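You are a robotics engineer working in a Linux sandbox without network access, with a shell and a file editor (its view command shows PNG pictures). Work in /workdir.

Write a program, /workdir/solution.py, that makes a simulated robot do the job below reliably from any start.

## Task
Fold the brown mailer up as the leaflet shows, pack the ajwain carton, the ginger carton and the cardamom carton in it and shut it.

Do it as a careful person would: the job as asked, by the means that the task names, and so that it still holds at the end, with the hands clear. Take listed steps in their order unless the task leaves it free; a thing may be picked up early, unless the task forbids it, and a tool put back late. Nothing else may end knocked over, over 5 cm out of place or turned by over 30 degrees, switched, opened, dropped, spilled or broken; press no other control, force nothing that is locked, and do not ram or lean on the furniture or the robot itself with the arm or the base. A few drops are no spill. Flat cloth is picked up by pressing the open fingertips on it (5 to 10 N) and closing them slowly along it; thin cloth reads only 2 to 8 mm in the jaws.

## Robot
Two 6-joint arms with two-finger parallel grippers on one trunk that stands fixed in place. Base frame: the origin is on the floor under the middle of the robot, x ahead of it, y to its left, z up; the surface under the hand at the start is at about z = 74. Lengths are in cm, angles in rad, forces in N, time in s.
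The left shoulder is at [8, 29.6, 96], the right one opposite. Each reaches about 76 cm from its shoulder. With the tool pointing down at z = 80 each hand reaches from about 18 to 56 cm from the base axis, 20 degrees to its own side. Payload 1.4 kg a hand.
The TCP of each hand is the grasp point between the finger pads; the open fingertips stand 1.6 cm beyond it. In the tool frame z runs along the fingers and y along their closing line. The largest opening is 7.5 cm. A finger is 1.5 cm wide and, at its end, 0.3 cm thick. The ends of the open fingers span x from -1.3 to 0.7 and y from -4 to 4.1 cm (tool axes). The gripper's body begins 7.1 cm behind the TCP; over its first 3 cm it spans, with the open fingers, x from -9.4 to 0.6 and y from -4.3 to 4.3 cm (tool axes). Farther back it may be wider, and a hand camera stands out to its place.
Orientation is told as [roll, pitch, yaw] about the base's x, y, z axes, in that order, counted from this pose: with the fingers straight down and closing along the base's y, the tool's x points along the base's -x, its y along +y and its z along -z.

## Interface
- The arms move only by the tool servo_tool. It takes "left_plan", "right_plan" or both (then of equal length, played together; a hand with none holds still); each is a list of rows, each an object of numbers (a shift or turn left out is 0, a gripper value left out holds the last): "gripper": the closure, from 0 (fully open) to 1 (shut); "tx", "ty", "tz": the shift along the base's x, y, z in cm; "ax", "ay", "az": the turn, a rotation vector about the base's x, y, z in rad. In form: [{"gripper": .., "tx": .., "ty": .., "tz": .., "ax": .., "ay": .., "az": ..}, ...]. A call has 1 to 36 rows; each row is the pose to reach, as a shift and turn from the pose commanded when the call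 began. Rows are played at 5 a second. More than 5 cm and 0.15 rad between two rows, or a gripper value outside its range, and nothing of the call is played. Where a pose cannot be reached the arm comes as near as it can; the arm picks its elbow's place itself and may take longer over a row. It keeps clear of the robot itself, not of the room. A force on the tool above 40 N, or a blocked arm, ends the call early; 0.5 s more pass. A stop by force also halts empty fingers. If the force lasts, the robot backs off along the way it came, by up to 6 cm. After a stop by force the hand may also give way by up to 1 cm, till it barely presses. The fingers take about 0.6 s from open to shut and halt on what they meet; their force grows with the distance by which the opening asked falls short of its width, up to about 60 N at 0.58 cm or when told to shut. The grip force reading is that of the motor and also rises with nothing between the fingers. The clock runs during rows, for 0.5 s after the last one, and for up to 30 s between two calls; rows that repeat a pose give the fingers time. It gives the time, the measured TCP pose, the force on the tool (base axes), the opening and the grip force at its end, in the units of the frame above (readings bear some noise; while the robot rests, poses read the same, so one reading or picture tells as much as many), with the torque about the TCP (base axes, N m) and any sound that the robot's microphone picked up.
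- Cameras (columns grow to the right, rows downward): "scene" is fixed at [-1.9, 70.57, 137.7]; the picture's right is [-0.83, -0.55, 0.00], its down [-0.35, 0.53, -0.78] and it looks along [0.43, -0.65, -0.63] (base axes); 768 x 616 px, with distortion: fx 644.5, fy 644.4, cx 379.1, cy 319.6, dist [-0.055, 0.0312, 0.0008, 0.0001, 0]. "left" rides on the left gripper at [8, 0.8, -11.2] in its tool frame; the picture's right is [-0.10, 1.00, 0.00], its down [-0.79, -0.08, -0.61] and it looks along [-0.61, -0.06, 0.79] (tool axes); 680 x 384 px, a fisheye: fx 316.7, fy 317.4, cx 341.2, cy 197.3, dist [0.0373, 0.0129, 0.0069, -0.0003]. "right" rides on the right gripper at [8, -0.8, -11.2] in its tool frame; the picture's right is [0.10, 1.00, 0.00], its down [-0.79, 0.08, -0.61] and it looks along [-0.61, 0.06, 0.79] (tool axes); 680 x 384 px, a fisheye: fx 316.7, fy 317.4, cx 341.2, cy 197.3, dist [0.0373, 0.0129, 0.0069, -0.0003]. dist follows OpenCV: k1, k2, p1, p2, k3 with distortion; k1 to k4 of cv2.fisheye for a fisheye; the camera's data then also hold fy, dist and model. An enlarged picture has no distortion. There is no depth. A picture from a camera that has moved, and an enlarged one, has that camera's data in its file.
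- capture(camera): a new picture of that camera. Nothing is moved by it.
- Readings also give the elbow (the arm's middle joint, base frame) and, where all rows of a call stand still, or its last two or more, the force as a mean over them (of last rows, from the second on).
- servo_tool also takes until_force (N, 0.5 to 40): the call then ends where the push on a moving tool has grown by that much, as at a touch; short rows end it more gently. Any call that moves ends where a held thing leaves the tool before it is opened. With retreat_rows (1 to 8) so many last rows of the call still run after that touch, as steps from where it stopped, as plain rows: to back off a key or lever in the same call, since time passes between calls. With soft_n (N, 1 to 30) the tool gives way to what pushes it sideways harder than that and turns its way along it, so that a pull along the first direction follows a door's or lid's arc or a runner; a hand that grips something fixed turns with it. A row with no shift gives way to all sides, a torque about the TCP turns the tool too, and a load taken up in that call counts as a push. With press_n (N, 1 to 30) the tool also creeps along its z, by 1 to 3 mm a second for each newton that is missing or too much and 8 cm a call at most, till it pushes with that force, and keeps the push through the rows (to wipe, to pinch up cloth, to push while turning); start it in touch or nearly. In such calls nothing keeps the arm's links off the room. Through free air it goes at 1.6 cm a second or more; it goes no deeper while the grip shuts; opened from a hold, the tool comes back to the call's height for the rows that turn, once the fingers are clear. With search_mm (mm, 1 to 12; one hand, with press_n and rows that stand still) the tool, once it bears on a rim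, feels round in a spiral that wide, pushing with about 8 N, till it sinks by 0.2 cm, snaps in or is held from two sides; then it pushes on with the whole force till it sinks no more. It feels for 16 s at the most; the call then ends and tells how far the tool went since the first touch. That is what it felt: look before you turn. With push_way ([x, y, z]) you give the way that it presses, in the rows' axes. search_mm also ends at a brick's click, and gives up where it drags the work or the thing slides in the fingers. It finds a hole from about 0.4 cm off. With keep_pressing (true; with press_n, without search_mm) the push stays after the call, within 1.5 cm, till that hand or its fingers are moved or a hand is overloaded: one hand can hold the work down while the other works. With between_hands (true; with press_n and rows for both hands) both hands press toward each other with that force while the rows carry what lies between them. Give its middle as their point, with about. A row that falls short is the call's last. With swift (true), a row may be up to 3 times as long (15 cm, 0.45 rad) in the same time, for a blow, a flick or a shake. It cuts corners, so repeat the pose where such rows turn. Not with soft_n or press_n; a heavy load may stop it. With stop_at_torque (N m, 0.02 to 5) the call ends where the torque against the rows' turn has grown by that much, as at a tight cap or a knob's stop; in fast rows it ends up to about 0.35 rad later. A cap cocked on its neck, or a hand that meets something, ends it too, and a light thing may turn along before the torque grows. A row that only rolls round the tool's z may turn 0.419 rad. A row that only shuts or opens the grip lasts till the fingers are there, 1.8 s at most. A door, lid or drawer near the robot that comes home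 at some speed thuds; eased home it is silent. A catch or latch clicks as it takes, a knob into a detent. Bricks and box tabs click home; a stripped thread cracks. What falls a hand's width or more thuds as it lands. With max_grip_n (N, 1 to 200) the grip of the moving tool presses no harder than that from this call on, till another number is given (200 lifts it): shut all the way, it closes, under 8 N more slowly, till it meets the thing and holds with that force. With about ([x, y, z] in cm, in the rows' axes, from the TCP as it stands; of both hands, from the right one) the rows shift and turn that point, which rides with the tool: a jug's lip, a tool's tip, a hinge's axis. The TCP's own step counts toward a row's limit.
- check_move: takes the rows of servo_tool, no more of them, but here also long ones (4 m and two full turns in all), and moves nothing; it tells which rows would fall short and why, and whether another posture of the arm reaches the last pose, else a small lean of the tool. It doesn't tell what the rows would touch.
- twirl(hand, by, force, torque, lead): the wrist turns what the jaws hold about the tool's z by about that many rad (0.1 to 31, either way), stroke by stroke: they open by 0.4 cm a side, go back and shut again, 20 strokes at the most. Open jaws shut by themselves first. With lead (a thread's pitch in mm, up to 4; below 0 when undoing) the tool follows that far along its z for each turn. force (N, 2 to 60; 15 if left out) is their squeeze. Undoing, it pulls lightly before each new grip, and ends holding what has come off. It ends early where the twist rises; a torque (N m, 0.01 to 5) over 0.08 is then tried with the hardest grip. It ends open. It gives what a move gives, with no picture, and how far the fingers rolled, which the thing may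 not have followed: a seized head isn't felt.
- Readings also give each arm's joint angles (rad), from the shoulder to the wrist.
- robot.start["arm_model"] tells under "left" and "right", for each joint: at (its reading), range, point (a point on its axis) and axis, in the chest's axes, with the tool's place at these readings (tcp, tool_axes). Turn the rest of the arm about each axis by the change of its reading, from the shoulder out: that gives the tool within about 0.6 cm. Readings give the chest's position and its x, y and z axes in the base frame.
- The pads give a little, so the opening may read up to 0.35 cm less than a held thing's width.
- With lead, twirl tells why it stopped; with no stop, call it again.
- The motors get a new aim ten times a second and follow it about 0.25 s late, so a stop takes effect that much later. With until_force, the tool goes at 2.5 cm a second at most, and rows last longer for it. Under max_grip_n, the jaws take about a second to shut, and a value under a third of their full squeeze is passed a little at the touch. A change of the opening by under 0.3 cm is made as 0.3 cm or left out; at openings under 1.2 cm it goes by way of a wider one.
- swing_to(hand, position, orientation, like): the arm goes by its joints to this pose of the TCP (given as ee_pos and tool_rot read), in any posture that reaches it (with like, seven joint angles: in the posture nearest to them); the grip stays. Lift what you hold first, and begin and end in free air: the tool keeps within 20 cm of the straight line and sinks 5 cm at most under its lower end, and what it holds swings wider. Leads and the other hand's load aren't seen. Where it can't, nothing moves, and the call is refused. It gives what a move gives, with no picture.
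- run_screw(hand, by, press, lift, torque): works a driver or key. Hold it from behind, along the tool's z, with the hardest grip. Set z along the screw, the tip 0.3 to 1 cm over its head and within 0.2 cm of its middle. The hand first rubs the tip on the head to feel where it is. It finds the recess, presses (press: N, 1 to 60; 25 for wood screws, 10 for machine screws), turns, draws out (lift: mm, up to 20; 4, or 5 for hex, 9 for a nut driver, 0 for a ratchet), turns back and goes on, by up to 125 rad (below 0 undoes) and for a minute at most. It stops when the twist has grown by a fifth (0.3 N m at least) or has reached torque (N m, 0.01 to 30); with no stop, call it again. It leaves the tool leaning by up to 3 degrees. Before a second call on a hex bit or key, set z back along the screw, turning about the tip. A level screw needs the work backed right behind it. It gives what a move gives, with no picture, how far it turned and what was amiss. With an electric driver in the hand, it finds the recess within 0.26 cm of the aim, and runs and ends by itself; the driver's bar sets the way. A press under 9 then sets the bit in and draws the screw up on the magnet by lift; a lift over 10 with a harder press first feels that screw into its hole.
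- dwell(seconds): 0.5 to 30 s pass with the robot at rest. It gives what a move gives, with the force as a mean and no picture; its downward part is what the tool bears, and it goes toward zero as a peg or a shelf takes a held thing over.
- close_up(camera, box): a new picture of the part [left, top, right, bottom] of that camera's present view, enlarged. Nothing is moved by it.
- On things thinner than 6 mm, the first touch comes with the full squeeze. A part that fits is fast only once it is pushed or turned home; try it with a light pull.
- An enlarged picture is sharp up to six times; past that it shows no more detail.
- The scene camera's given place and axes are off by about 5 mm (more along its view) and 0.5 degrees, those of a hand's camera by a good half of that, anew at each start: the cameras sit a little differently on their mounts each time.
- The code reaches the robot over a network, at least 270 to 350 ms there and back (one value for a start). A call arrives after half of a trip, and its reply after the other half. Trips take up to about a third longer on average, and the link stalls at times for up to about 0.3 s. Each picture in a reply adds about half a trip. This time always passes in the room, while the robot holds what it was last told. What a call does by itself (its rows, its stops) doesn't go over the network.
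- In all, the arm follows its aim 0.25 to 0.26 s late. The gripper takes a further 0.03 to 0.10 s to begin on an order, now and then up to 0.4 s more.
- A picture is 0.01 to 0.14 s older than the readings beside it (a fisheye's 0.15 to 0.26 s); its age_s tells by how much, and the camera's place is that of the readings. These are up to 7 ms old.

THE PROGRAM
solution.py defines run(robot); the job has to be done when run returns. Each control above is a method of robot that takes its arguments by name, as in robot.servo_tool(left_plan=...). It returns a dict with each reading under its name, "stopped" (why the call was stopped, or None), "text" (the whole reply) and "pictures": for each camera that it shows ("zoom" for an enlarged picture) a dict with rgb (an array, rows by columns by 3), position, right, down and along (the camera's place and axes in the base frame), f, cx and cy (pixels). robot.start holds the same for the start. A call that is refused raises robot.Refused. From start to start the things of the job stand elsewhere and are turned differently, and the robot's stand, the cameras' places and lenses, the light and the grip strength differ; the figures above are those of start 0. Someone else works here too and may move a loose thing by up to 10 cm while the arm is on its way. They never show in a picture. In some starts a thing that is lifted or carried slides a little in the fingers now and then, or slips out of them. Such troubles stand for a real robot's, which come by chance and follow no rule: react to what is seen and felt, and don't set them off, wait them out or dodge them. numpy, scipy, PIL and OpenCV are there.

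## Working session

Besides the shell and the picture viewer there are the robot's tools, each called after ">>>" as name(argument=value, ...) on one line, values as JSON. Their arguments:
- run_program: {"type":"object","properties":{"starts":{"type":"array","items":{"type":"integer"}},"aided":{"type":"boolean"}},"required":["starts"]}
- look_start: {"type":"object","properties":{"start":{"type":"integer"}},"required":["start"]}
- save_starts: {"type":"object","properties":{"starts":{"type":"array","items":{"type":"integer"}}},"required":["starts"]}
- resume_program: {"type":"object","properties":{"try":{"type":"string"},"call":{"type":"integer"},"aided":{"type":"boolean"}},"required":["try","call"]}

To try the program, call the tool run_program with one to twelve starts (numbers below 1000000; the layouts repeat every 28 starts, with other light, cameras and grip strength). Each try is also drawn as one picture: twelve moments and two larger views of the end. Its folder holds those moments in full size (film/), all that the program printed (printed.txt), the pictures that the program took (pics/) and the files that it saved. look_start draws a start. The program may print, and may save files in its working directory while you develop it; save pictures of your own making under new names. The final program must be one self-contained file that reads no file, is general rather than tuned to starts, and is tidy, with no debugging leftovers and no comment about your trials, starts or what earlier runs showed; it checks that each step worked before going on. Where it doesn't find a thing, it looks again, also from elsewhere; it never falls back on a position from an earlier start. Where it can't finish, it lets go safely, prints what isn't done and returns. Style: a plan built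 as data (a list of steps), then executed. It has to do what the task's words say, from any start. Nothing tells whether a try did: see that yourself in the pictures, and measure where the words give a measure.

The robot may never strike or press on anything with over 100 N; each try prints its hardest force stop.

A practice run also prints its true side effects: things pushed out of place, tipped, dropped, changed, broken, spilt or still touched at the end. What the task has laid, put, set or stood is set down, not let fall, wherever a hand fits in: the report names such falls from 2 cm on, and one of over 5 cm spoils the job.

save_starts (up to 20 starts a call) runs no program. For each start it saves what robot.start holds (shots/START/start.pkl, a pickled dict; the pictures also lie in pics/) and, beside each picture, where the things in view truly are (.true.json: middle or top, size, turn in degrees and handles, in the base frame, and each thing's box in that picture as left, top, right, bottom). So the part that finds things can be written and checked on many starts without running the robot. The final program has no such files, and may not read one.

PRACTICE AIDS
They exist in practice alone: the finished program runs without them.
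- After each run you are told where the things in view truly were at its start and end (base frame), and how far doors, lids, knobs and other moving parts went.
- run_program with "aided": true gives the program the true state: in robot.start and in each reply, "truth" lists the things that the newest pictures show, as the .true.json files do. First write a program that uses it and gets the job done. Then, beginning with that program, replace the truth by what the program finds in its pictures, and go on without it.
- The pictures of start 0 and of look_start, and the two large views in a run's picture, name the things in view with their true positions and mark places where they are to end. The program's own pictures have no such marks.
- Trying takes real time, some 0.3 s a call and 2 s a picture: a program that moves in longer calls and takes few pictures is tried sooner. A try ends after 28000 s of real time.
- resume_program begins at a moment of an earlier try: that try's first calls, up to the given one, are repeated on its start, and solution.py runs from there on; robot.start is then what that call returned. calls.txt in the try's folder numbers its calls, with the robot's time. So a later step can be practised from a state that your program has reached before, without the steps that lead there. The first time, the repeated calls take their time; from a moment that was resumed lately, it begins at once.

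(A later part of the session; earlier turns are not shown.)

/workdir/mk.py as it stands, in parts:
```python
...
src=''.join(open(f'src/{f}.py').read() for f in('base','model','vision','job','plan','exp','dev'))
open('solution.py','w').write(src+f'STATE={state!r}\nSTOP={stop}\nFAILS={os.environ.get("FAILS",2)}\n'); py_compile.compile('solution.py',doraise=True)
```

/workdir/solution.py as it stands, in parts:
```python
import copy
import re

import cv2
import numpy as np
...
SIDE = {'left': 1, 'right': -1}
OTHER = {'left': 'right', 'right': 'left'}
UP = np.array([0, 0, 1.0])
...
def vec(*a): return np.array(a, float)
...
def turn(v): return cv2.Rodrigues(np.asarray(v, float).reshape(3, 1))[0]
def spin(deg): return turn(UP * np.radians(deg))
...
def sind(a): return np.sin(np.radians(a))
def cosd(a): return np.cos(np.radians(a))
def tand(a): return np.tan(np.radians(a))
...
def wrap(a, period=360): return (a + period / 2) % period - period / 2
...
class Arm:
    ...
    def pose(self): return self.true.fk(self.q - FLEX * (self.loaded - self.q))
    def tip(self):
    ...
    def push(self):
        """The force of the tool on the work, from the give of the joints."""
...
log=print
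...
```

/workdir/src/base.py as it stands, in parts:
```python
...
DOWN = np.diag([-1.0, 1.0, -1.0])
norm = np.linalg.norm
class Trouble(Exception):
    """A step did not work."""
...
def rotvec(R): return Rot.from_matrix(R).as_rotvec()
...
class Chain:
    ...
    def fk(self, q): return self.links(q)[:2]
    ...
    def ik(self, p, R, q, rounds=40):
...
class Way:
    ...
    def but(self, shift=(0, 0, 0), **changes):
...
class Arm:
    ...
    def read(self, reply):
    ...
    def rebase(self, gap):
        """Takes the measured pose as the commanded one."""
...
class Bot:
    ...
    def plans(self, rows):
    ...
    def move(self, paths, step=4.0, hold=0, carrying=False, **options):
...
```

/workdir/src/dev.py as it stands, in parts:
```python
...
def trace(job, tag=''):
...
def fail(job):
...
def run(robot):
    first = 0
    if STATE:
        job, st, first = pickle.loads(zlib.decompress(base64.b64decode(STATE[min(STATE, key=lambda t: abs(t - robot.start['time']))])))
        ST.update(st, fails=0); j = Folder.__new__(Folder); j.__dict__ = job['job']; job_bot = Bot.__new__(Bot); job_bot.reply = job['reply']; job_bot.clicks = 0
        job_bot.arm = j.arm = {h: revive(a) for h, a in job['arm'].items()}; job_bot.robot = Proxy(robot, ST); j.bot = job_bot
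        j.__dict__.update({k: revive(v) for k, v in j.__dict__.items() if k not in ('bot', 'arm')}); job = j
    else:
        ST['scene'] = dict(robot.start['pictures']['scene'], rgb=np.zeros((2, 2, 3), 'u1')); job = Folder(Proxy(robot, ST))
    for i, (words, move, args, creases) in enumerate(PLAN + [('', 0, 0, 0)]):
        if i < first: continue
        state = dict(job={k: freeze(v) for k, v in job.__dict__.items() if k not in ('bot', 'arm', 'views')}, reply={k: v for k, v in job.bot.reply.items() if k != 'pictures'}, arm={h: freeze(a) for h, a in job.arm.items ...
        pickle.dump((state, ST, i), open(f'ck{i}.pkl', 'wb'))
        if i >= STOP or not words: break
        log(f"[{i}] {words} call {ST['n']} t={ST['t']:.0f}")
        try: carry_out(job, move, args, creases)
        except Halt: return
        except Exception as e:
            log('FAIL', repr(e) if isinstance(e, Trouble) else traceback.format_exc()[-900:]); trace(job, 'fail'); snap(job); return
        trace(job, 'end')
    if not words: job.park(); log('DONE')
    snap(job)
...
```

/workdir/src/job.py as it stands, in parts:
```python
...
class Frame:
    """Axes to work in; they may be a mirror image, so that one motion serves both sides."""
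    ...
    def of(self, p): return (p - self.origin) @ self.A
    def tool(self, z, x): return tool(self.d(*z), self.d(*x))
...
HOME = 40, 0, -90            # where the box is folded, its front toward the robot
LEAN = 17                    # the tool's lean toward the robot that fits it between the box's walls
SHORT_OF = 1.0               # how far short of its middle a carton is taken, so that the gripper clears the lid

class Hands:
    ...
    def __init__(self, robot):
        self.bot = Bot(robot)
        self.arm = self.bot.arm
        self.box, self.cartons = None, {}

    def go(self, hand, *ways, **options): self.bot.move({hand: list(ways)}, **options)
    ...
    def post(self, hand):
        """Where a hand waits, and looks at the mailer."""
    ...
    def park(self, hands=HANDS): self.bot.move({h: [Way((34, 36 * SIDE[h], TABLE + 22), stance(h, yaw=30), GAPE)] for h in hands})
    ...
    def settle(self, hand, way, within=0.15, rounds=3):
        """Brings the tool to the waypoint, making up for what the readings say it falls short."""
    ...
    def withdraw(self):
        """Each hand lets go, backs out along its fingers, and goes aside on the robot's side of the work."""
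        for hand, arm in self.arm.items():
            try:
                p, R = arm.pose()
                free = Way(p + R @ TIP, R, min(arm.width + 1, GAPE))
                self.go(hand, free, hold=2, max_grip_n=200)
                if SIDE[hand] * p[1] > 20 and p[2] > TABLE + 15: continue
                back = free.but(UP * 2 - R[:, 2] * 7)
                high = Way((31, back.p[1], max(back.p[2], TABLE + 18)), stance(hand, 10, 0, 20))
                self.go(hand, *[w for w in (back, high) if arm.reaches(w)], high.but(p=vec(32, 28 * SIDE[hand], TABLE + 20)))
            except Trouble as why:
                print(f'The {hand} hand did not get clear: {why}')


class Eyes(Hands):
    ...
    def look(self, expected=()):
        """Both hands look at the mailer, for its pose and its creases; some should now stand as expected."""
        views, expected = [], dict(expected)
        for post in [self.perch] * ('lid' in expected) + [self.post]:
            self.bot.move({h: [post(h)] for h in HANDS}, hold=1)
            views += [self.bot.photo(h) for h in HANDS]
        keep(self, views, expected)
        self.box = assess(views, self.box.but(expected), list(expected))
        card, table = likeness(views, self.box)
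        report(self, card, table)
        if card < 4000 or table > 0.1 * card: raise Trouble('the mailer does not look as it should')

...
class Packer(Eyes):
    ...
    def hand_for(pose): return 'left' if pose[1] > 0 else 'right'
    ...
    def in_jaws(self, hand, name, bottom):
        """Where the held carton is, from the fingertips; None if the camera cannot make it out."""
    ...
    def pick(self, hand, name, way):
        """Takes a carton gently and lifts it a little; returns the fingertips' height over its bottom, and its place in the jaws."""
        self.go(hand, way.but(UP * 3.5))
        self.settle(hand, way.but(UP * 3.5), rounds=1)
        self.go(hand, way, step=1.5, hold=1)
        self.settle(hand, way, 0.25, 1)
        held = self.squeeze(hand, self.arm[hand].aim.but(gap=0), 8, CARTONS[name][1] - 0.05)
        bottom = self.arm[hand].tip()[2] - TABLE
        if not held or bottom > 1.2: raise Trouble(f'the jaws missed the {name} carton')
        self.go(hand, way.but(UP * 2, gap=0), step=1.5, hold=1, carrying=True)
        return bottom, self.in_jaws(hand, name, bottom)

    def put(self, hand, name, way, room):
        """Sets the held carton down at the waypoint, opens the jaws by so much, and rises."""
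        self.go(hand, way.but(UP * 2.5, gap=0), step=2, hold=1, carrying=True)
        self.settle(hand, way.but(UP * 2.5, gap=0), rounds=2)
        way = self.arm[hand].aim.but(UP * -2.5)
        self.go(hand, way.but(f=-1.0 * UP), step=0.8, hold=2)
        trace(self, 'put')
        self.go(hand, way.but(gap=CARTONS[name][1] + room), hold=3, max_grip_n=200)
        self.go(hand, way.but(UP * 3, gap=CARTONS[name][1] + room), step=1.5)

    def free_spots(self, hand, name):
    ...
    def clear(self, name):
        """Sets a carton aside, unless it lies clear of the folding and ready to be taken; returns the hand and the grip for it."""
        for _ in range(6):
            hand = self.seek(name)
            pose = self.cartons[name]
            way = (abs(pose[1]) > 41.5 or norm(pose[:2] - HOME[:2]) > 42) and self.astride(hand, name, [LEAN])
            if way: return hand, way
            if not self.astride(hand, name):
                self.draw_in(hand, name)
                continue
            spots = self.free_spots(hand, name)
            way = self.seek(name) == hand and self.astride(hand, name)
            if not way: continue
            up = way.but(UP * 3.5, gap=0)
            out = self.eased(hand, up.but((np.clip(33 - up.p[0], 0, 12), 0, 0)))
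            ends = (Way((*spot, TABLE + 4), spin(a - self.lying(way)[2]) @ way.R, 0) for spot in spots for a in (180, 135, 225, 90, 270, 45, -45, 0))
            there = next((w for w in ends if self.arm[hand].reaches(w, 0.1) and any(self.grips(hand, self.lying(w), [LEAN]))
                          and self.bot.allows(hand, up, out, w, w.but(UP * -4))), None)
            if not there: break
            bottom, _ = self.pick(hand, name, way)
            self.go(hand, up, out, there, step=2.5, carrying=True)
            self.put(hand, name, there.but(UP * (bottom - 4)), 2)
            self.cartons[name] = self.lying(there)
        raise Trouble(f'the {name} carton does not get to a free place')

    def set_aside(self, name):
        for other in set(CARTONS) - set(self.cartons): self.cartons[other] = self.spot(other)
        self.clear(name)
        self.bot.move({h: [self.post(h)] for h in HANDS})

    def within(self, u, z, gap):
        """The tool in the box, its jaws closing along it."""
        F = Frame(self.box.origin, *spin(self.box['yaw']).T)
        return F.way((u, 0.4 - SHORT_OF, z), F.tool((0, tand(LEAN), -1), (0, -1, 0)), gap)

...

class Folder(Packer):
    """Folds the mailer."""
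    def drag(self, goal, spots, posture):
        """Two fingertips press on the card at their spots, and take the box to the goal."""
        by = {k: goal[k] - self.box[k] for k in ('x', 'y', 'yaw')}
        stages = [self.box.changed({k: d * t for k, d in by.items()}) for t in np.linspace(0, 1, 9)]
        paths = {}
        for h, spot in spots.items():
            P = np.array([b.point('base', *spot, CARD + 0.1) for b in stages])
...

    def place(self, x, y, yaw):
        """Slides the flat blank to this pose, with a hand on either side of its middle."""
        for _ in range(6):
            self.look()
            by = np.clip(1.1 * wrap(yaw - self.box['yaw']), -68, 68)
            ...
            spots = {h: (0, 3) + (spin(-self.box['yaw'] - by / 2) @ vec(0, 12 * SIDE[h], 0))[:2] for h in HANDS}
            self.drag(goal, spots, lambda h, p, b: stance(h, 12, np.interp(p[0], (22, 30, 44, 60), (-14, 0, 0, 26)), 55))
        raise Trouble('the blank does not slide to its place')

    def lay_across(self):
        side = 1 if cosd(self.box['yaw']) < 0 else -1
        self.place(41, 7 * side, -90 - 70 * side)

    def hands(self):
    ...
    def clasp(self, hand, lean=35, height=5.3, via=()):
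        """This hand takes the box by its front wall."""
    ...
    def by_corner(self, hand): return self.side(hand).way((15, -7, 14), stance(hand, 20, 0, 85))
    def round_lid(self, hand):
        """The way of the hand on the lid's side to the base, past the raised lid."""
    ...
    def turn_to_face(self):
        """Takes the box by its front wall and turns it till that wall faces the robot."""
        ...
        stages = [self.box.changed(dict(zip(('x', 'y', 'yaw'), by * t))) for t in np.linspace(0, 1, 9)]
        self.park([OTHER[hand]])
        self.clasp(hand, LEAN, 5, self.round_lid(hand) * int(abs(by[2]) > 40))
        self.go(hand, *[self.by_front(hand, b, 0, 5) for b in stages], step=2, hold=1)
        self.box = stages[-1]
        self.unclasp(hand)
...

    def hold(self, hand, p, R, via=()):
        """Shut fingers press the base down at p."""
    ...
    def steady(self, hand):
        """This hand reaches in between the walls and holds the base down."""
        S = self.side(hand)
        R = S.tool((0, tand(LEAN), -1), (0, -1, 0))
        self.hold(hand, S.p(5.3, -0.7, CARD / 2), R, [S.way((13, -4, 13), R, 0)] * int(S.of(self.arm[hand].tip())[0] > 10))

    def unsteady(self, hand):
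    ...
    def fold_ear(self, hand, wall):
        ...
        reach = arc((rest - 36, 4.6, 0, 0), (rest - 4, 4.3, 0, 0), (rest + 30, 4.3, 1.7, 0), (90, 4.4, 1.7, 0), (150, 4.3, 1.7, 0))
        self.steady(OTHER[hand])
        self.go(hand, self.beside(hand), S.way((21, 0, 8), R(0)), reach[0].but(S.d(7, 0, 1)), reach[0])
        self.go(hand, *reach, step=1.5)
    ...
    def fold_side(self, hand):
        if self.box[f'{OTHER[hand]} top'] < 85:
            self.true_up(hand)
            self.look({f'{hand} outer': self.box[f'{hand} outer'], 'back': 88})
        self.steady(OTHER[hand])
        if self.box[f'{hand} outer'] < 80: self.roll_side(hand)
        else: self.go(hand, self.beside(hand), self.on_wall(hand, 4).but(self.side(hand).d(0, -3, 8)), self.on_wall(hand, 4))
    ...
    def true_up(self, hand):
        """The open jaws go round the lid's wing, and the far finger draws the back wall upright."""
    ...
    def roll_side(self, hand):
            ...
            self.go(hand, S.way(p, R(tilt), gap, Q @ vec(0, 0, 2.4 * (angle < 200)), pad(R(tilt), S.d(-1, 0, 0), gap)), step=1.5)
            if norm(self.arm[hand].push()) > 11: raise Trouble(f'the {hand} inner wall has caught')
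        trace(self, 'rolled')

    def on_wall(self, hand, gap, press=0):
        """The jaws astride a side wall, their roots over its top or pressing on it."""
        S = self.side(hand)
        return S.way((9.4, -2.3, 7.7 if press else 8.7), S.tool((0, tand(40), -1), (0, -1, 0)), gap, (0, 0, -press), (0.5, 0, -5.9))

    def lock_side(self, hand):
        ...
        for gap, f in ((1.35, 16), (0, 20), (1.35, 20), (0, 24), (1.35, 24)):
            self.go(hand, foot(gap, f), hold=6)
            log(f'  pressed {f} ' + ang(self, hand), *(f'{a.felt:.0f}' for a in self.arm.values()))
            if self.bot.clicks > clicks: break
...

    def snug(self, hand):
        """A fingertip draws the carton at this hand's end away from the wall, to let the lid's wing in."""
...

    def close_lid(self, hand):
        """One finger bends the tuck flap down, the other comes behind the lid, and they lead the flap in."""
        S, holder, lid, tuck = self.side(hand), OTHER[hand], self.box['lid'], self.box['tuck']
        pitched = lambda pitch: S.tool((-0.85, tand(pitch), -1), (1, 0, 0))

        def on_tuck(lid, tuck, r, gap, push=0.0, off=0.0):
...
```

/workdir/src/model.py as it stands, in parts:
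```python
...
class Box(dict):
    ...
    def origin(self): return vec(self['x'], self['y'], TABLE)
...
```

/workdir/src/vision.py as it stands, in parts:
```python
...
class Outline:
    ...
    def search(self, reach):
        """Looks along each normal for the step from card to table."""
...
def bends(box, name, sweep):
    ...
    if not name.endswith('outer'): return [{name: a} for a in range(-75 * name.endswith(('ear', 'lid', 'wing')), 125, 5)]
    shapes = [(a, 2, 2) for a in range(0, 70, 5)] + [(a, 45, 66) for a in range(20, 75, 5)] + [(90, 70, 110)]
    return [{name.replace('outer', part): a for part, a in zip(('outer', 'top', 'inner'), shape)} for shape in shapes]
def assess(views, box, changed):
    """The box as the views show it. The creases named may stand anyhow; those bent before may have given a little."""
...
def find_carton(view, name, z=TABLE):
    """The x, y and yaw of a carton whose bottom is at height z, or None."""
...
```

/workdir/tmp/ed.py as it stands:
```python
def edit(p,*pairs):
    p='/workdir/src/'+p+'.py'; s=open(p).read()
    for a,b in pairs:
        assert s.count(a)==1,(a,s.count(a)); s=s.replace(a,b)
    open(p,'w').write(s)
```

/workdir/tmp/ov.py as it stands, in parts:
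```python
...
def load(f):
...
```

```bash
cd /workdir && cat dry.py && cat sm.sh st.sh && python3 -c "
import json,glob
f=glob.glob('shots/0/**/*scene*.true.json',recursive=True)[0]
for t in json.load(open(f)) if isinstance(json.load(open(f)),list) else json.load(open(f)).get('things',[]):
    if 'carton' in t['name'] or t['name']=='brown mailer' or 'inside' in t['name']: print(t)
"
```

```text
#!/usr/bin/env python3
"""Runs the built solution.py against a perfect robot with no world: finds reach errors. dry.py [starts]"""
import pickle, sys, os, json, glob, numpy as np
src=open('/workdir/solution.py').read(); os.makedirs('/tmp/dry',exist_ok=True); os.chdir('/tmp/dry')
for start in sys.argv[1:] or ['23']:
  g={'__name__':'s'}; exec(compile(src,'solution.py','exec'),g); globals().update({k:g[k] for k in ('vec','Box','HULL','STAND','CARTONS')})
  st=pickle.load(open(f'/workdir/shots/{start}/start.pkl','rb'))
  T={t['name']:t for f in glob.glob(f'/workdir/shots/{start}/pics/*.true.json') for t in json.load(open(f))['things']}
  class R:
    class Refused(Exception): pass
    start=dict(st,text='')
    def __getattr__(s,n): return lambda **k: dict(text='',stopped=None,pictures=st['pictures'])
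  worst={}; step=['']; rowsn=[0]; notes=[]
  def play(self,rows,options):
    self.clicks+=1; rowsn[0]+=max(map(len,rows.values()))*.2+.85
    for h,part in rows.items():
        a=self.arm[h]
        for row in part:
            q=row[2]; m=np.abs(q-a.true.limits.T).min(0); j=int(m.argmin()); w=row[1]
            if m[j]<worst.get((step[0],h),(0.03,))[0]: worst[step[0],h]=(round(float(m[j]),2),j+1,np.round(w.p))
            H=HULL.copy(); H[:,1]=np.where(np.abs(H[:,1])>6,np.sign(H[:,1])*(w.gap/2+2.85),H[:,1])
            c=(np.abs(H@w.R.T+w.tcp)-STAND).max(1).min()
            if c<worst.get((step[0],h,'stand'),(-0.5,))[0]: worst[step[0],h,'stand']=(round(float(c),1),np.round(w.p))
        a.sent,a.aim,a.goal,a.loaded,a.lag=part[-1]; a.q=a.goal; a.width=max(a.aim.gap,0.3); a.felt=25
  def log(*a):
    if a and str(a[0]).startswith('['): step[0]=a[0].split(']')[0][1:]
    if a and a[0] in('FAIL','TROUBLE'):
        print(start,step[0],*a)
        if os.environ.get('TB'): import traceback; traceback.print_exc(); tb=sys.exc_info()[2]
        while os.environ.get('TB') and tb.tb_next: tb=tb.tb_next
        if os.environ.get('TB'): L=tb.tb_frame.f_locals; print(L.get('goal'),L.get('miss'),L['w'].R,L['self'].true.limits.T)
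  J=g['Folder']; g['Bot'].play=play; g['log']=log; g['FAILS']=0
  for n in('trace','peek','snap','report_carton'): g[n]=lambda *a,**k:None
  def survey(s):
    s.park(); m=T['brown mailer']; s.box=Box(*m['centre'][:2],m['yaw']); s.cartons.update({n:vec(*T[n+' carton']['centre'][:2],T[n+' carton']['yaw']) for n in CARTONS}); job[0]=s
  job=[None]
  def look(s,e=()): job[0]=s; s.bot.move({h:[s.post(h)] for h in g['HANDS']}); s.box=s.box.but(dict(e))
  def squeeze(s,h,w,f,width): s.go(h,w,hold=4); s.arm[h].width=width; return True
  def draw(s,h,n,f=J.draw_in): notes.append('draw '+n); f(s,h,n)
  def put(s,h,n,w,r,f=J.put): notes.append(f'{n[:3]}{np.round(w.p[:2]).astype(int)}') if abs(w.p[1])>20 else 0; f(s,h,n,w,r)
  g['PLAN'][0]=('s',survey,(),None); J.look=look; J.squeeze=squeeze; J.in_jaws=lambda *a:None; J.draw_in=draw; J.put=put
  g['find_carton']=lambda v,n,z=0: job[0].cartons[n].copy()
  g['run'](R())
  print(start,'last',step[0],f'{rowsn[0]:.0f}s',*notes,*[f'\n    {k} {v}' for k,v in worst.items()])
#!/bin/bash
# sm.sh nruns : troubles and last step of the last runs
cd /workdir; for d in $(ls -d runs/* | sort -V | tail -${1:-1}); do echo "== $(basename $d) $(grep '^\[' $d/log.txt | tail -1 | cut -c1-70) $(grep -c DONE $d/log.txt)"; awk '/^\[[0-9]+\]/{n=$1} /^(TROUBLE|FAIL|Trace|  File|[A-Za-z]*Error)|thud/{print " ",n,$0}' $d/log.txt | cut -c1-${2:-130}; cat $d/printed.txt 2>/dev/null | cut -c1-150 | head -5; done; date
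#!/bin/bash
# st.sh run from to [width]
cd /workdir; d=$(ls -d runs/*$1* | tail -1); cat $d/log.txt | awk -v s=$2 -v e=$3 '/^\[[0-9]+\]/{n=substr($1,2)+0} n>=s && n<=e' | cut -c1-${4:-170}
{'name': 'brown mailer', 'centre': [43.7, 1.6, 74.1], 'size': [19.6, 11.3, 0.3], 'yaw': -68.0, 'tilt': 0, 'foot_top_z': [74.0, 74.3], 'box': [329, 264, 424, 347]}
{'name': 'ajwain carton', 'centre': [25.9, 29.6, 74.8], 'size': [8.5, 5.0, 1.7], 'yaw': 24.0, 'tilt': 0, 'foot_top_z': [74.0, 75.7], 'box': [336, 442, 413, 493]}
{'name': 'brown mailer inside', 'top': [44.1, 1.7, 74.3], 'size': [15.2, 8.6], 'yaw': -68.0}
{'name': 'ginger carton', 'centre': [31.0, 40.2, 74.8], 'size': [8.0, 4.8, 1.7], 'yaw': -130.0, 'tilt': 0, 'foot_top_z': [74.0, 75.7], 'box': [246, 480, 324, 541]}
{'name': 'cardamom carton', 'centre': [35.0, -31.8, 74.8], 'size': [7.5, 4.5, 1.6], 'yaw': 28.0, 'tilt': 0, 'foot_top_z': [74.0, 75.6], 'box': [495, 214, 519, 235]}
```

```bash
cd /workdir && cp -r src /tmp/src_097 && python3 - <<'EOF'
import sys; sys.path.insert(0,'tmp')
from ed import edit
edit('base',
('''    def rows(self, ways):
        """For each waypoint the joints' aim: led by their give under the load, and by their friction."""
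        goal, before, lag, out = self.goal, self.q, self.lag, []
        for w in ways:
            goal, miss = self.true.ik(w.tcp, w.R, goal)
            if miss > 1.0: raise Trouble(f'the {self.name} hand cannot reach {np.round(w.p)}')
''','''    def nearest(self, w, q):
        """Joint angles within their ranges that bring the point to its place, with the tool turned as little as need be."""
        def misses(q):
            p, R = self.true.fk(q)
            return np.r_[p + R @ w.off - w.p, 2 * rotvec(R @ w.R.T)]
        low, high = self.true.limits.T + [[0.015], [-0.015]]
        best = least_squares(misses, np.clip(q, low, high), bounds=(low, high), max_nfev=30)
        log(f'  eased {norm(best.fun[:3]):.1f} {norm(best.fun[3:]) / 2 * 57:.0f}') if norm(best.fun) > 0.1 else 0
        if norm(best.fun) > 0.5: raise Trouble(f'the {self.name} hand cannot reach {np.round(w.p)}')
        return best.x

    def rows(self, ways):
        """For each waypoint the joints' aim: led by their give under the load, and by their friction."""
        goal, before, lag, out = self.goal, self.q, self.lag, []
        for w in ways:
            goal, miss = self.true.ik(w.tcp, w.R, goal)
            if miss > 0.1: goal = self.nearest(w, goal)
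'''),
('''    def move(self, paths, step=4.0, hold=0, carrying=False, **options):
        rows = {h: r + r[-1:] * hold for h, r in self.rows(paths, step).items()}
        done, total = 0, max(map(len, rows.values()))
        while done < total:
            stop = self.play({h: r[done:done + 36] for h, r in rows.items()}, options)
            if not stop:
                done += 36
                continue
            log('STOP', stop[:150])
            pressing = {h: [a.aim] for h, a in self.arm.items() if h not in paths and a.aim.f.any()}
            for arm in self.arm.values(): arm.rebase(arm.aim.gap)
            if pressing: self.move(pressing)
            if carrying or 'left the tool' not in stop: raise Trouble(f'a move ended early: {stop}')
            done = min(done + int(re.search(r'row (\\d+)', stop)[1]), total - 1)
            return self.move({h: [row[1] for row in r[done:]] for h, r in rows.items()}, step, **options)

    def play(self, rows, options):
        """One call of the servo; returns why it ended early, if it did."""
        try:
            self.reply = self.robot.servo_tool(**self.plans(rows), **options)
        except self.robot.Refused as why:
            raise Trouble(f'a move was refused: {why}')
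        self.clicks += self.reply['text'].count('click')
        for arm in self.arm.values(): arm.read(self.reply)
        for h, part in rows.items():
            arm = self.arm[h]
            arm.sent, arm.aim, arm.goal, arm.loaded, arm.lag = part[-1]
        if not self.reply['stopped']:
            short = [f'{k}: {v}' for k, v in self.reply.items() if 'out of reach' in k]
            if short:
                for h in rows: self.arm[h].rebase(self.arm[h].aim.gap)
                raise Trouble(f'a move fell short: {short}')
        return self.reply['stopped']
''','''    def move(self, paths, step=4.0, hold=0, carrying=False, patience=2, **options):
        """Takes the hands through their waypoints. After a stop they go on more gently, unless their load is lost."""
        rows = {h: r + r[-1:] * hold for h, r in self.rows(paths, step).items()}
        for done in range(0, max(map(len, rows.values())), 36):
            stop = self.play({h: r[done:done + 36] for h, r in rows.items()}, options)
            if not stop: continue
            log('STOP', stop[:130])
            pressing = {h: [a.aim.but(f=0.85 * a.aim.f)] for h, a in self.arm.items() if h not in paths and a.aim.f.any()}
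            self.regain()
            if not patience or carrying and 'left the tool' in stop: raise Trouble(f'a move ended early: {stop}')
            if pressing: self.move(pressing, 1, patience=patience - 1)
            done += int(next(iter(re.findall(r'row (\\d+)', stop)), 1)) - 1
            rest = {h: [w.but(f=0.85 * w.f) for _, w, *_ in r[done:]] for h, r in rows.items()}
            return self.move(rest, step / 2, 0, carrying, patience - 1, **options)

    def take(self, reply):
        self.reply = reply
        self.clicks += reply['text'].count('click')
        for arm in self.arm.values(): arm.read(reply)

    def play(self, rows, options):
        """One call of the servo; returns why it ended early or fell short, if it did."""
        try:
            self.take(self.robot.servo_tool(**self.plans(rows), **options))
        except self.robot.Refused as why:
            raise Trouble(f'a move was refused: {why}')
        for h, part in rows.items():
            arm = self.arm[h]
            arm.sent, arm.aim, arm.goal, arm.loaded, arm.lag = part[-1]
        return self.reply['stopped'] or ' '.join(f'{k}: {v}' for k, v in self.reply.items() if 'out of reach' in k)

    def regain(self):
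        """After a stop the commanded poses are unsure; each hand is sent to where it stands, to know them again."""
        for h, arm in self.arm.items():
            arm.rebase(arm.aim.gap)
            p, R = arm.sent
            try:
                self.take(self.robot.swing_to(hand=h, position=p.tolist(), like=self.reply[f'{h}_joint angles'],
                                              orientation=Rot.from_matrix(R @ DOWN).as_euler('xyz').tolist()))
            except self.robot.Refused as why:
                print(f'The {h} hand stays as it stopped: {why}')
'''))
EOF
grep -h "fell short" runs/*/log.txt | cut -c1-330 | sort | uniq | head -12; grep -h STOP runs/*/log.txt | cut -c1-140 | sed 's/row [0-9]*/row N/; s/at [0-9]* N/at X N/' | sort | uniq -c | sort -rn | head
```

```text
FAIL Trouble("a move fell short: ['right hand out of reach, approached as far as the arm can: row 3 (row 3: the arm would meet the other arm; short by 1.3 cm and 0.035 rad)']")
FAIL Trouble("a move fell short: ['right hand out of reach, approached as far as the arm can: row 3 (row 3: the arm would meet the other arm; short by 1.5 cm and 0.035 rad)']")
FAIL Trouble('a move fell short: ["left hand out of reach, approached as far as the arm can: row 2 (row 2: the arm would meet the robot\'s body; short by 1.8 cm and 0.017 rad)"]')
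TROUBLE a move fell short: ["left hand out of reach, approached as far as the arm can: row 10 (row 10: the arm would meet the robot's body; short by 1.6 cm and 0.052 rad)"]
TROUBLE a move fell short: ["left hand out of reach, approached as far as the arm can: row 22 (row 22: the arm would meet the robot's body; short by 3.5 cm and 0.0 rad)"]
TROUBLE a move fell short: ["left hand out of reach, approached as far as the arm can: row 7 (row 7: the arm would meet the robot's body; short by 0.4 cm and 0.017 rad)"]
TROUBLE a move fell short: ["left hand out of reach, approached as far as the arm can: row 7 (row 7: the arm would meet the robot's body; short by 1.4 cm and 0.052 rad)"]
TROUBLE a move fell short: ["left hand out of reach, approached as far as the arm can: row 7 (row 7: the arm would meet the robot's body; short by 2.2 cm and 0.07 rad)"]
TROUBLE a move fell short: ["left hand out of reach, approached as far as the arm can: row 7 (row 7: the arm would meet the robot's body; short by 3.4 cm and 0.017 rad)"]
TROUBLE a move fell short: ["left hand out of reach, approached as far as the arm can: row 8 (row 8: the arm would meet the robot's body; short by 1.2 cm and 0.0 rad)"]
TROUBLE a move fell short: ['left hand out of reach, approached as far as the arm can: row 2 (row 2: the arm would meet the other arm; short by 0.6 cm and 0.017 rad)']
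TROUBLE a move fell short: ['left hand out of reach, approached as far as the arm can: row 21 (row 21: the arm would meet the other arm; short by 2.0 cm and 0.087 rad)']
     20 STOP stopped in row N (left hand): the held thing left the tool; the commanded pose is now the measured one
     18 STOP None [('left hand out of reach, approached as far as the arm can', 'row N (row 1: the arm would meet the other arm; short by 0.4 cm and
      9 STOP stopped in row N (right hand): the force on the tool passed its limit at X N (the readings are from after the stop); the commanded pos
      8 STOP stopped in row N (left hand): the force on the tool passed its limit at X N (the readings are from after the stop); the commanded pose
      4 STOP stopped in row N (right hand): the held thing left the tool; the commanded pose is now the measured one
      2 STOP None [('left hand out of reach, approached as far as the arm can', 'row N (row 1: the arm would meet the other arm; short by 2.3 cm and
      2 STOP None [('left hand out of reach, approached as far as the arm can', 'row N (row 1: the arm would meet the other arm; short by 2.2 cm and
      2 STOP None [('left hand out of reach, approached as far as the arm can', 'row N (row 1: the arm would meet the other arm; short by 1.8 cm and
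      2 STOP None [('left hand out of reach, approached as far as the arm can', 'row N (row 1: the arm would meet the other arm; short by 1.2 cm and
      1 STOP stopped in row N (right hand): the force on the tool passed its limit at X N (the readings are from after the stop); the commanded po
```

```bash
cd /workdir && python3 - <<'EOF'
import sys; sys.path.insert(0,'tmp')
from ed import edit
edit('base',
('''            done += int(next(iter(re.findall(r'row (\\d+)', stop)), 1)) - 1
            rest = {h: [w.but(f=0.85 * w.f) for _, w, *_ in r[done:]] for h, r in rows.items()}
            return self.move(rest, step / 2, 0, carrying, patience - 1, **options)
''','''            number = lambda pattern, default: float(next(iter(re.findall(pattern, stop)), default))
            done += int(number(r'row (\\d+)', 1)) - (number(r'short by ([\\d.]+)', 9) > 1.5)
            rest = {h: [w.but(f=0.85 * w.f) for _, w, *_ in r[done:]] for h, r in rows.items()}
            if all(rest.values()): self.move(rest, step / 2, 0, carrying, patience - 1, **options)
            return
'''))
s=open('src/job.py').read()
a=s.index('    def within(self, u, z, gap):'); b=s.index('class Folder(Packer):')
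s=s[:a]+'''    def within(self, u, z, gap, roll=0, lean=LEAN, v=0.4 - SHORT_OF):
        """The tool in the box, its jaws closing along it; roll points the fingers toward the end."""
        F = Frame(self.box.origin, *spin(self.box['yaw']).T)
        return F.way((u, v, z), turn(F.d(0, -np.radians(roll), 0)) @ F.tool((0, tand(lean), -1), (0, -1, 0)), gap)

    def doorway(self, hand, gap):
        """The way in, from this hand's side and over the front corner."""
        return [self.within(-u * SIDE[hand], z, gap, v=-4.6) for u, z in ((22, 11), (8, 11.5))]

    def leave_box(self, hand):
        aim = self.arm[hand].aim
        self.go(hand, aim.but(spin(self.box['yaw']) @ (0, -1.5, TABLE + 9 - aim.p[2])), *self.doorway(hand, None)[::-1])

    def make_room(self):
        """The jaws go down between the two cartons in the box, and part them for the third."""
        hand = self.hand_for(self.cartons['cardamom'])
        way = lambda z, gap=0: self.within(-0.1, z, gap, lean=26, v=0.4)
        self.go(hand, *self.doorway(hand, 0), self.within(0, 10, 0), way(3.5), hold=1)
        self.settle(hand, way(3.5), rounds=2)
        low = self.arm[hand].aim.but(UP * -2.5)
        self.go(hand, low, step=1.2, hold=1)
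        if self.arm[hand].tip()[2] > TABLE + 1.7: raise Trouble('the fingers did not get between the cartons')
        self.go(hand, *[low.but(gap=gap) for gap in np.linspace(1, 5.1, 10)], hold=4)
        trace(self, 'parted')
        self.go(hand, low.but(gap=3), low.but(UP * 3, gap=3), step=1.5)
        self.leave_box(hand)

    def packed(self, name):
        """Whether the last look showed the carton in the box."""
        seen = (find_carton(view, name, TABLE + CARD) for view in self.views)
        places = [(vec(*pose[:2], TABLE) - self.box.origin) @ spin(self.box['yaw']) for pose in seen if pose is not None]
        log('  packed', name, places)
        return any(abs(u) < 8 and abs(v) < 4 for u, v, _ in places)

    def pack(self, name, u):
        """Sets a carton down in the box, so far along it; the gripper leans away from the nearer end wall."""
        if self.packed(name): return
        for last in (False, False, True):
            hand, way = self.clear(name)
            bottom, seat = self.pick(hand, name, way)
            door = self.doorway(hand, 0)
            self.go(hand, way.but(UP * 3.5, gap=0), door[0].but(UP * -7), door[0], step=2.5, hold=1, carrying=True)
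            now = self.in_jaws(hand, name, bottom)
            if last or now is None or (abs(now[0] + SHORT_OF) < 0.9 and (seat is None or norm(now - seat) < 0.6)): break
            self.put_back()
        roll = 2.5 * u
        there = self.within(u, CARD + bottom + CARTONS[name][1] / 2 * sind(abs(roll)), 0, roll)
        self.go(hand, door[1], there.but(UP * 9.5), step=2.5, carrying=True)
        self.put(hand, name, there, 0.5)
        self.leave_box(hand)
        self.look()
        if not self.packed(name): raise Trouble(f'the {name} carton is not to be seen in the box')


'''+s[b:]
a=s.index('    def snug(self, hand):'); b=s.index('    def close_lid(self')
s=s[:a]+s[b:]
open('src/job.py','w').write(s)
edit('job',
("        self.box, self.cartons = None, {}\n","        self.box, self.cartons, self.views, self.load = None, {}, [], None\n"),
("        self.box = assess(views, self.box.but(expected), list(expected))\n","        self.views, self.box = views, assess(views, self.box.but(expected), list(expected))\n"),
("        self.go(hand, way.but(UP * 2, gap=0), step=1.5, hold=1, carrying=True)\n","        self.load = hand, name, way\n        self.go(hand, way.but(UP * 2, gap=0), step=1.5, hold=1, carrying=True)\n"),
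('''        self.go(hand, way.but(gap=CARTONS[name][1] + room), hold=3, max_grip_n=200)
        self.go(hand, way.but(UP * 3, gap=CARTONS[name][1] + room), step=1.5)
''','''        self.load, way = None, way.but(gap=CARTONS[name][1] + room)
        self.go(hand, way, hold=3, max_grip_n=200)
        self.go(hand, way.but(UP * 3), step=1.5)

    def put_back(self):
        """A carton that is still in the jaws goes back to where it was taken."""
        (hand, name, way), self.load = self.load, None
        if abs(self.arm[hand].width - CARTONS[name][1]) > 0.5: return
        aim = self.arm[hand].aim
        if abs(aim.p[1] - self.box['y']) < 16: self.leave_box(hand)
        self.go(hand, way.but(UP * 5, gap=0), step=2.5, carrying=True)
        self.put(hand, name, way, 2)
'''),
('''        R = S.tool((0, tand(LEAN), -1), (0, -1, 0))
        self.hold(hand, S.p(5.3, -0.7, CARD / 2), R, [S.way((13, -4, 13), R, 0)] * int(S.of(self.arm[hand].tip())[0] > 10))
''','''        R = S.tool((-tand(11), tand(LEAN), -1), (0, -1, 0))
        self.hold(hand, S.p(4.2, -0.7, CARD / 2), R, [S.way((13, -4, 13), R, 0)] * int(S.of(self.arm[hand].tip())[0] > 10))
'''),
('''        if self.box[f'{OTHER[hand]} top'] < 85:
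            self.true_up(hand)
            self.look({f'{hand} outer': self.box[f'{hand} outer'], 'back': 88})
        self.steady(OTHER[hand])
''','''        self.steady(OTHER[hand])
'''),
("            if norm(self.arm[hand].push()) > 11: raise Trouble(f'the {hand} inner wall has caught')\n",
 "            if norm(self.arm[hand].tip() - self.arm[hand].aim.p) > 3: raise Trouble(f'the {hand} inner wall has caught')\n"),
('''    def on_wall(self, hand, gap, press=0):''','''    def on_wall(self, hand, gap, press=0, pull=0):'''),
("gap, (0, 0, -press), (0.5, 0, -5.9))","gap, (pull, 0, -press), (0.5, 0, -5.9))"),
('''            self.go(hand, foot(gap, f), hold=6)
''','''            self.go(hand, foot(gap, 0, PULL), foot(gap, f, PULL), hold=6)
'''),
("SHORT_OF = 1.0 ","PULL = 4\nSHORT_OF = 1.0 "),
('''        self.clasp(hand, LEAN, 5, self.round_lid(hand) * int(abs(by[2]) > 40))
''','''        self.clasp(hand, LEAN, 5, self.round_lid(hand) if abs(by[2]) > 40 else [self.by_corner(hand)])
'''),
('''        self.park([OTHER[hand]])
        self.clasp''','''        if abs(by[2]) > 40: self.park([OTHER[hand]])
        self.clasp'''),
('''    def hold(self, hand, p, R, via=()):''','''    def keep_home(self):
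        """Brings the box back if it has wandered from where it is folded."""
        if norm(self.box.origin[:2] - HOME[:2]) > 2 or abs(wrap(self.box['yaw'] - HOME[2])) > 6:
            self.turn_to_face()
            self.look()

    def hold(self, hand, p, R, via=()):'''),
('''        for _ in range(6):
            self.look()
            by = np.clip(1.1 * wrap(yaw - self.box['yaw']), -68, 68)
            if norm(self.box.origin[:2] - (x, y)) < 1.5 and abs(by) < 6: return
''','''        for again in range(6):
            by = np.clip(1.1 * wrap(yaw - self.box['yaw']), -68, 68)
            if norm(self.box.origin[:2] - (x, y)) < 1.5 * slack and abs(by) < 6 * slack: return
'''),
("(-14, 0, 0, 26)), 55))\n","(-14, 0, 0, 26)), 55))\n            self.look()\n"),
("    def place(self, x, y, yaw):","    def place(self, x, y, yaw, slack):"),
('''    def lay_across(self):
        side = 1 if cosd(self.box['yaw']) < 0 else -1
        self.place(41, 7 * side, -90 - 70 * side)
''','''    def lay_across(self, slack=1):
        side = 1 if cosd(self.box['yaw']) < 0 else -1
        self.place(41, 7 * side, -90 - 70 * side, slack)

    def keep_across(self):
        if self.box['back'] < 30: self.lay_across(2)
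'''),
('''        S, holder, lid, tuck = self.side(hand), OTHER[hand], self.box['lid'], self.box['tuck']
''','''        S, holder, lid, tuck = self.side(hand), OTHER[hand], self.box['lid'], self.box['tuck']
        if lid > 83: return
'''),
("for again in range(6):\n            by","for _ in range(6):\n            by"),
)
edit('vision',
("[(a, 45, 66) for a in range(20, 75, 5)] + [(90, 70, 110)]","[(a, *curl) for a in range(20, 75, 5) for curl in ((24, 2), (45, 5), (45, 66))] + [(90, 70, 110)]"))
open('src/plan.py','w').write('''

# ---- The plan ----
class Step(NamedTuple):
    words: str
    move: Callable               # what the hands do, with these arguments
    arguments: tuple = ()
    creases: dict = None         # how the creases should stand after it: {name: (expected, least, most)}
    before: Callable = None      # puts the mailer back if it has left its place


def across(*step): return Step(*step, before=Folder.keep_across)
def at_home(*step): return Step(*step, before=Folder.keep_home)
def raised(wall): return {wall: (88, 68, 108), **{f'{hand} {wall} ear': (-25, -80, 30) for hand in HANDS}}


PLAN = [
    Step('find the blank', Folder.survey),
    *[Step(f'set the {name} carton aside', Folder.set_aside, (name,), {}) for name in CARTONS],
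    Step('lay the blank across the table', Folder.lay_across),
    across('lift the edge of the front wall', Folder.start_front, (), {'front': (13, 6, 40)}),
    across('lift the edge of the tuck flap', Folder.start_tuck, (), {'tuck': (13, 6, 40)}),
    across('raise the back wall', Folder.raise_back, (), raised('back')),
    Step('raise the front wall', Folder.raise_front, (), raised('front')),
    Step('turn the box to face the robot', Folder.turn_to_face, (), {}),
    *[at_home(f'fold in the {hand} {wall} ear', Folder.fold_ear, (hand, wall), {f'{hand} {wall} ear': (88, 62, 125)})
      for hand in HANDS for wall in ('front', 'back')],
    *[at_home(f'lift the edge of the {hand} side', Folder.start_side, (hand,), {f'{hand} outer': (16, 8, 70)}) for hand in HANDS],
    at_home('set the back wall upright', Folder.true_up, ('right',), {'back': (88, 75, 105)}),
    *[at_home(f'roll and lock the {hand} side', Folder.fold_side, (hand,), {f'{hand} outer': (90, 80, 100)}) for hand in HANDS],
    at_home('pack the ajwain carton', Folder.pack, ('ajwain', 3.6)),
    at_home('pack the ginger carton', Folder.pack, ('ginger', -3.6)),
    at_home('make room for the third carton', Folder.make_room, (), {}),
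    at_home('pack the cardamom carton', Folder.pack, ('cardamom', -0.1)),
    *[at_home(f'fold the {hand} lid wing', Folder.fold_wing, (hand,), {f'{hand} wing': (93, 72, 125)}) for hand in HANDS],
    at_home('fold the tuck flap', Folder.fold_tuck, ('right',), {'lid': (-14, -45, 20), 'tuck': (53, 35, 125)}),
    at_home('shut the lid', Folder.close_lid, ('right',), {'lid': (90, 83, 100), 'tuck': (90, 70, 125)}),
]


def carry_out(job, step, tries=4):
    """Does a step and looks at what came of it; if it did not work, backs off, looks, and tries again."""
    creases = step.creases or {}
    for attempt in range(tries):
        try:
            if attempt and step.move is not Folder.survey: job.look({name: job.box[name] for name in creases})
            if step.before: step.before(job)
            step.move(job, *step.arguments)
            if step.creases is not None: job.look({name: limits[0] for name, limits in creases.items()})
            off = [name for name, (_, least, most) in creases.items() if not least < job.box[name] < most]
            if not off: return
            raise Trouble(f'the {off[0]} stands at {job.box[off[0]]:.0f} degrees')
        except Trouble as why:
            log('TROUBLE', why)
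            fail(job)
            job.withdraw()
            if attempt == tries - 1: raise
''')
edit('base',("import re\n","import re\nfrom typing import Callable, NamedTuple\n"))
edit('job',
('''        for hand, arm in self.arm.items():
            try:
                p, R = arm.pose()
''','''        for hand, arm in self.arm.items():
            try:
                if self.load and self.load[0] == hand: self.put_back()
                p, R = arm.pose()
'''),
('''        self.clear(name)
        self.bot.move({h: [self.post(h)] for h in HANDS})
''','''        self.clear(name)
'''))
edit('dev',
("    for i, (words, move, args, creases) in enumerate(PLAN + [('', 0, 0, 0)]):\n        if i < first: continue\n","    for i, step in enumerate(PLAN + [Step('', 0)]):\n        words = step.words\n        if i < first: continue\n"),
("carry_out(job, move, args, creases)","carry_out(job, step)"),
("if k not in ('bot', 'arm')}); job = j","if k not in ('bot', 'arm')}); job = j; job.views, job.load = [], None; first = int(FIRST or first)"))
s=open('mk.py').read().replace('''STOP={stop}\\n''','''FIRST={os.environ.get("FIRST",0)}\\nSTOP={stop}\\n'''); open('mk.py','w').write(s)
s=open('dry.py').read().replace("g['PLAN'][0]=('s',survey,(),None)","g['PLAN'][0]=g['Step']('s',survey); packs=[]; J.packed=lambda s,n: packs.append(n) or packs.count(n)>1"); open('dry.py','w').write(s)
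EOF
./mk.py && ./dry.py 0 5 21 12; cat > tmp/pk.py <<'EOF'
import pickle,sys,os,numpy as np,cv2
g={'__name__':'s'}; exec(open('/workdir/solution.py').read(),g)
for f in sys.argv[1:]:
    d=pickle.load(open(f,'rb')); b=g['Box'](); b.update(d['box']); o=f[-22:]
    for v in d['views']:
        V=g['View'].__new__(g['View']); V.at,V.axes,V.lens=v['at'],v['axes'],v['lens']; V.rgb=cv2.imdecode(v['png'],1); V.kinds=g['is_card'](V.rgb),g['is_table'](V.rgb)
        for n in g['CARTONS']:
            p=g['find_carton'](V,n,74.3)
            if p is not None: o+=f" {n[:3]}{np.round(((np.r_[p[:2],74]-b.origin)@g['spin'](b['yaw']))[:2],1)}"
        o+=' |'
    print(o)
EOF
python3 tmp/pk.py runs/096_start21/look{18,19,20,21,23}.pkl runs/095_start5/look{20,21,22,24}.pkl
```

```text
0 last 26 932s ajw[42 46] gin[54 46] car[ 38 -46]
5 last 26 934s ajw[36 46] gin[54 46] car[ 38 -46]
21 last 26 929s ajw[38 46] draw ginger gin[50 46] draw cardamom 
    ('22', 'right', 'stand') (-0.6, array([ 32., -33.,  78.]))
12 last 26 914s ajw[38 46] gin[50 46]
096_start21/look18.pkl ajw[5.8 1.2] | |
096_start21/look19.pkl ajw[4.1 1. ] | ajw[-1.   0.2] gin[-2.3  0.6] |
096_start21/look20.pkl ajw[6.1 1. ] | gin[-5.8  0.9] |
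096_start21/look21.pkl ajw[6.  0.9] car[-0.1  0.7] | gin[-5.9  0.8] car[0.4 0.8] |
096_start21/look23.pkl ajw[5.5 0.7] car[-0.1  0.6] | gin[-6.1  0.9] car[0.4 0.7] |
/095_start5/look20.pkl ajw[6.2 1. ] | |
/095_start5/look21.pkl ajw[4.4 0.9] | gin[-4.8  0.9] |
/095_start5/look22.pkl ajw[5.  0.9] car[-0.6  1. ] | gin[-4.8  0.8] car[0.3 0.8] |
/095_start5/look24.pkl ajw[ 4.5 -1.3] car[-0.7 -1. ] | gin[-4.5 -1.6] car[ 0.1 -1.1] |
```

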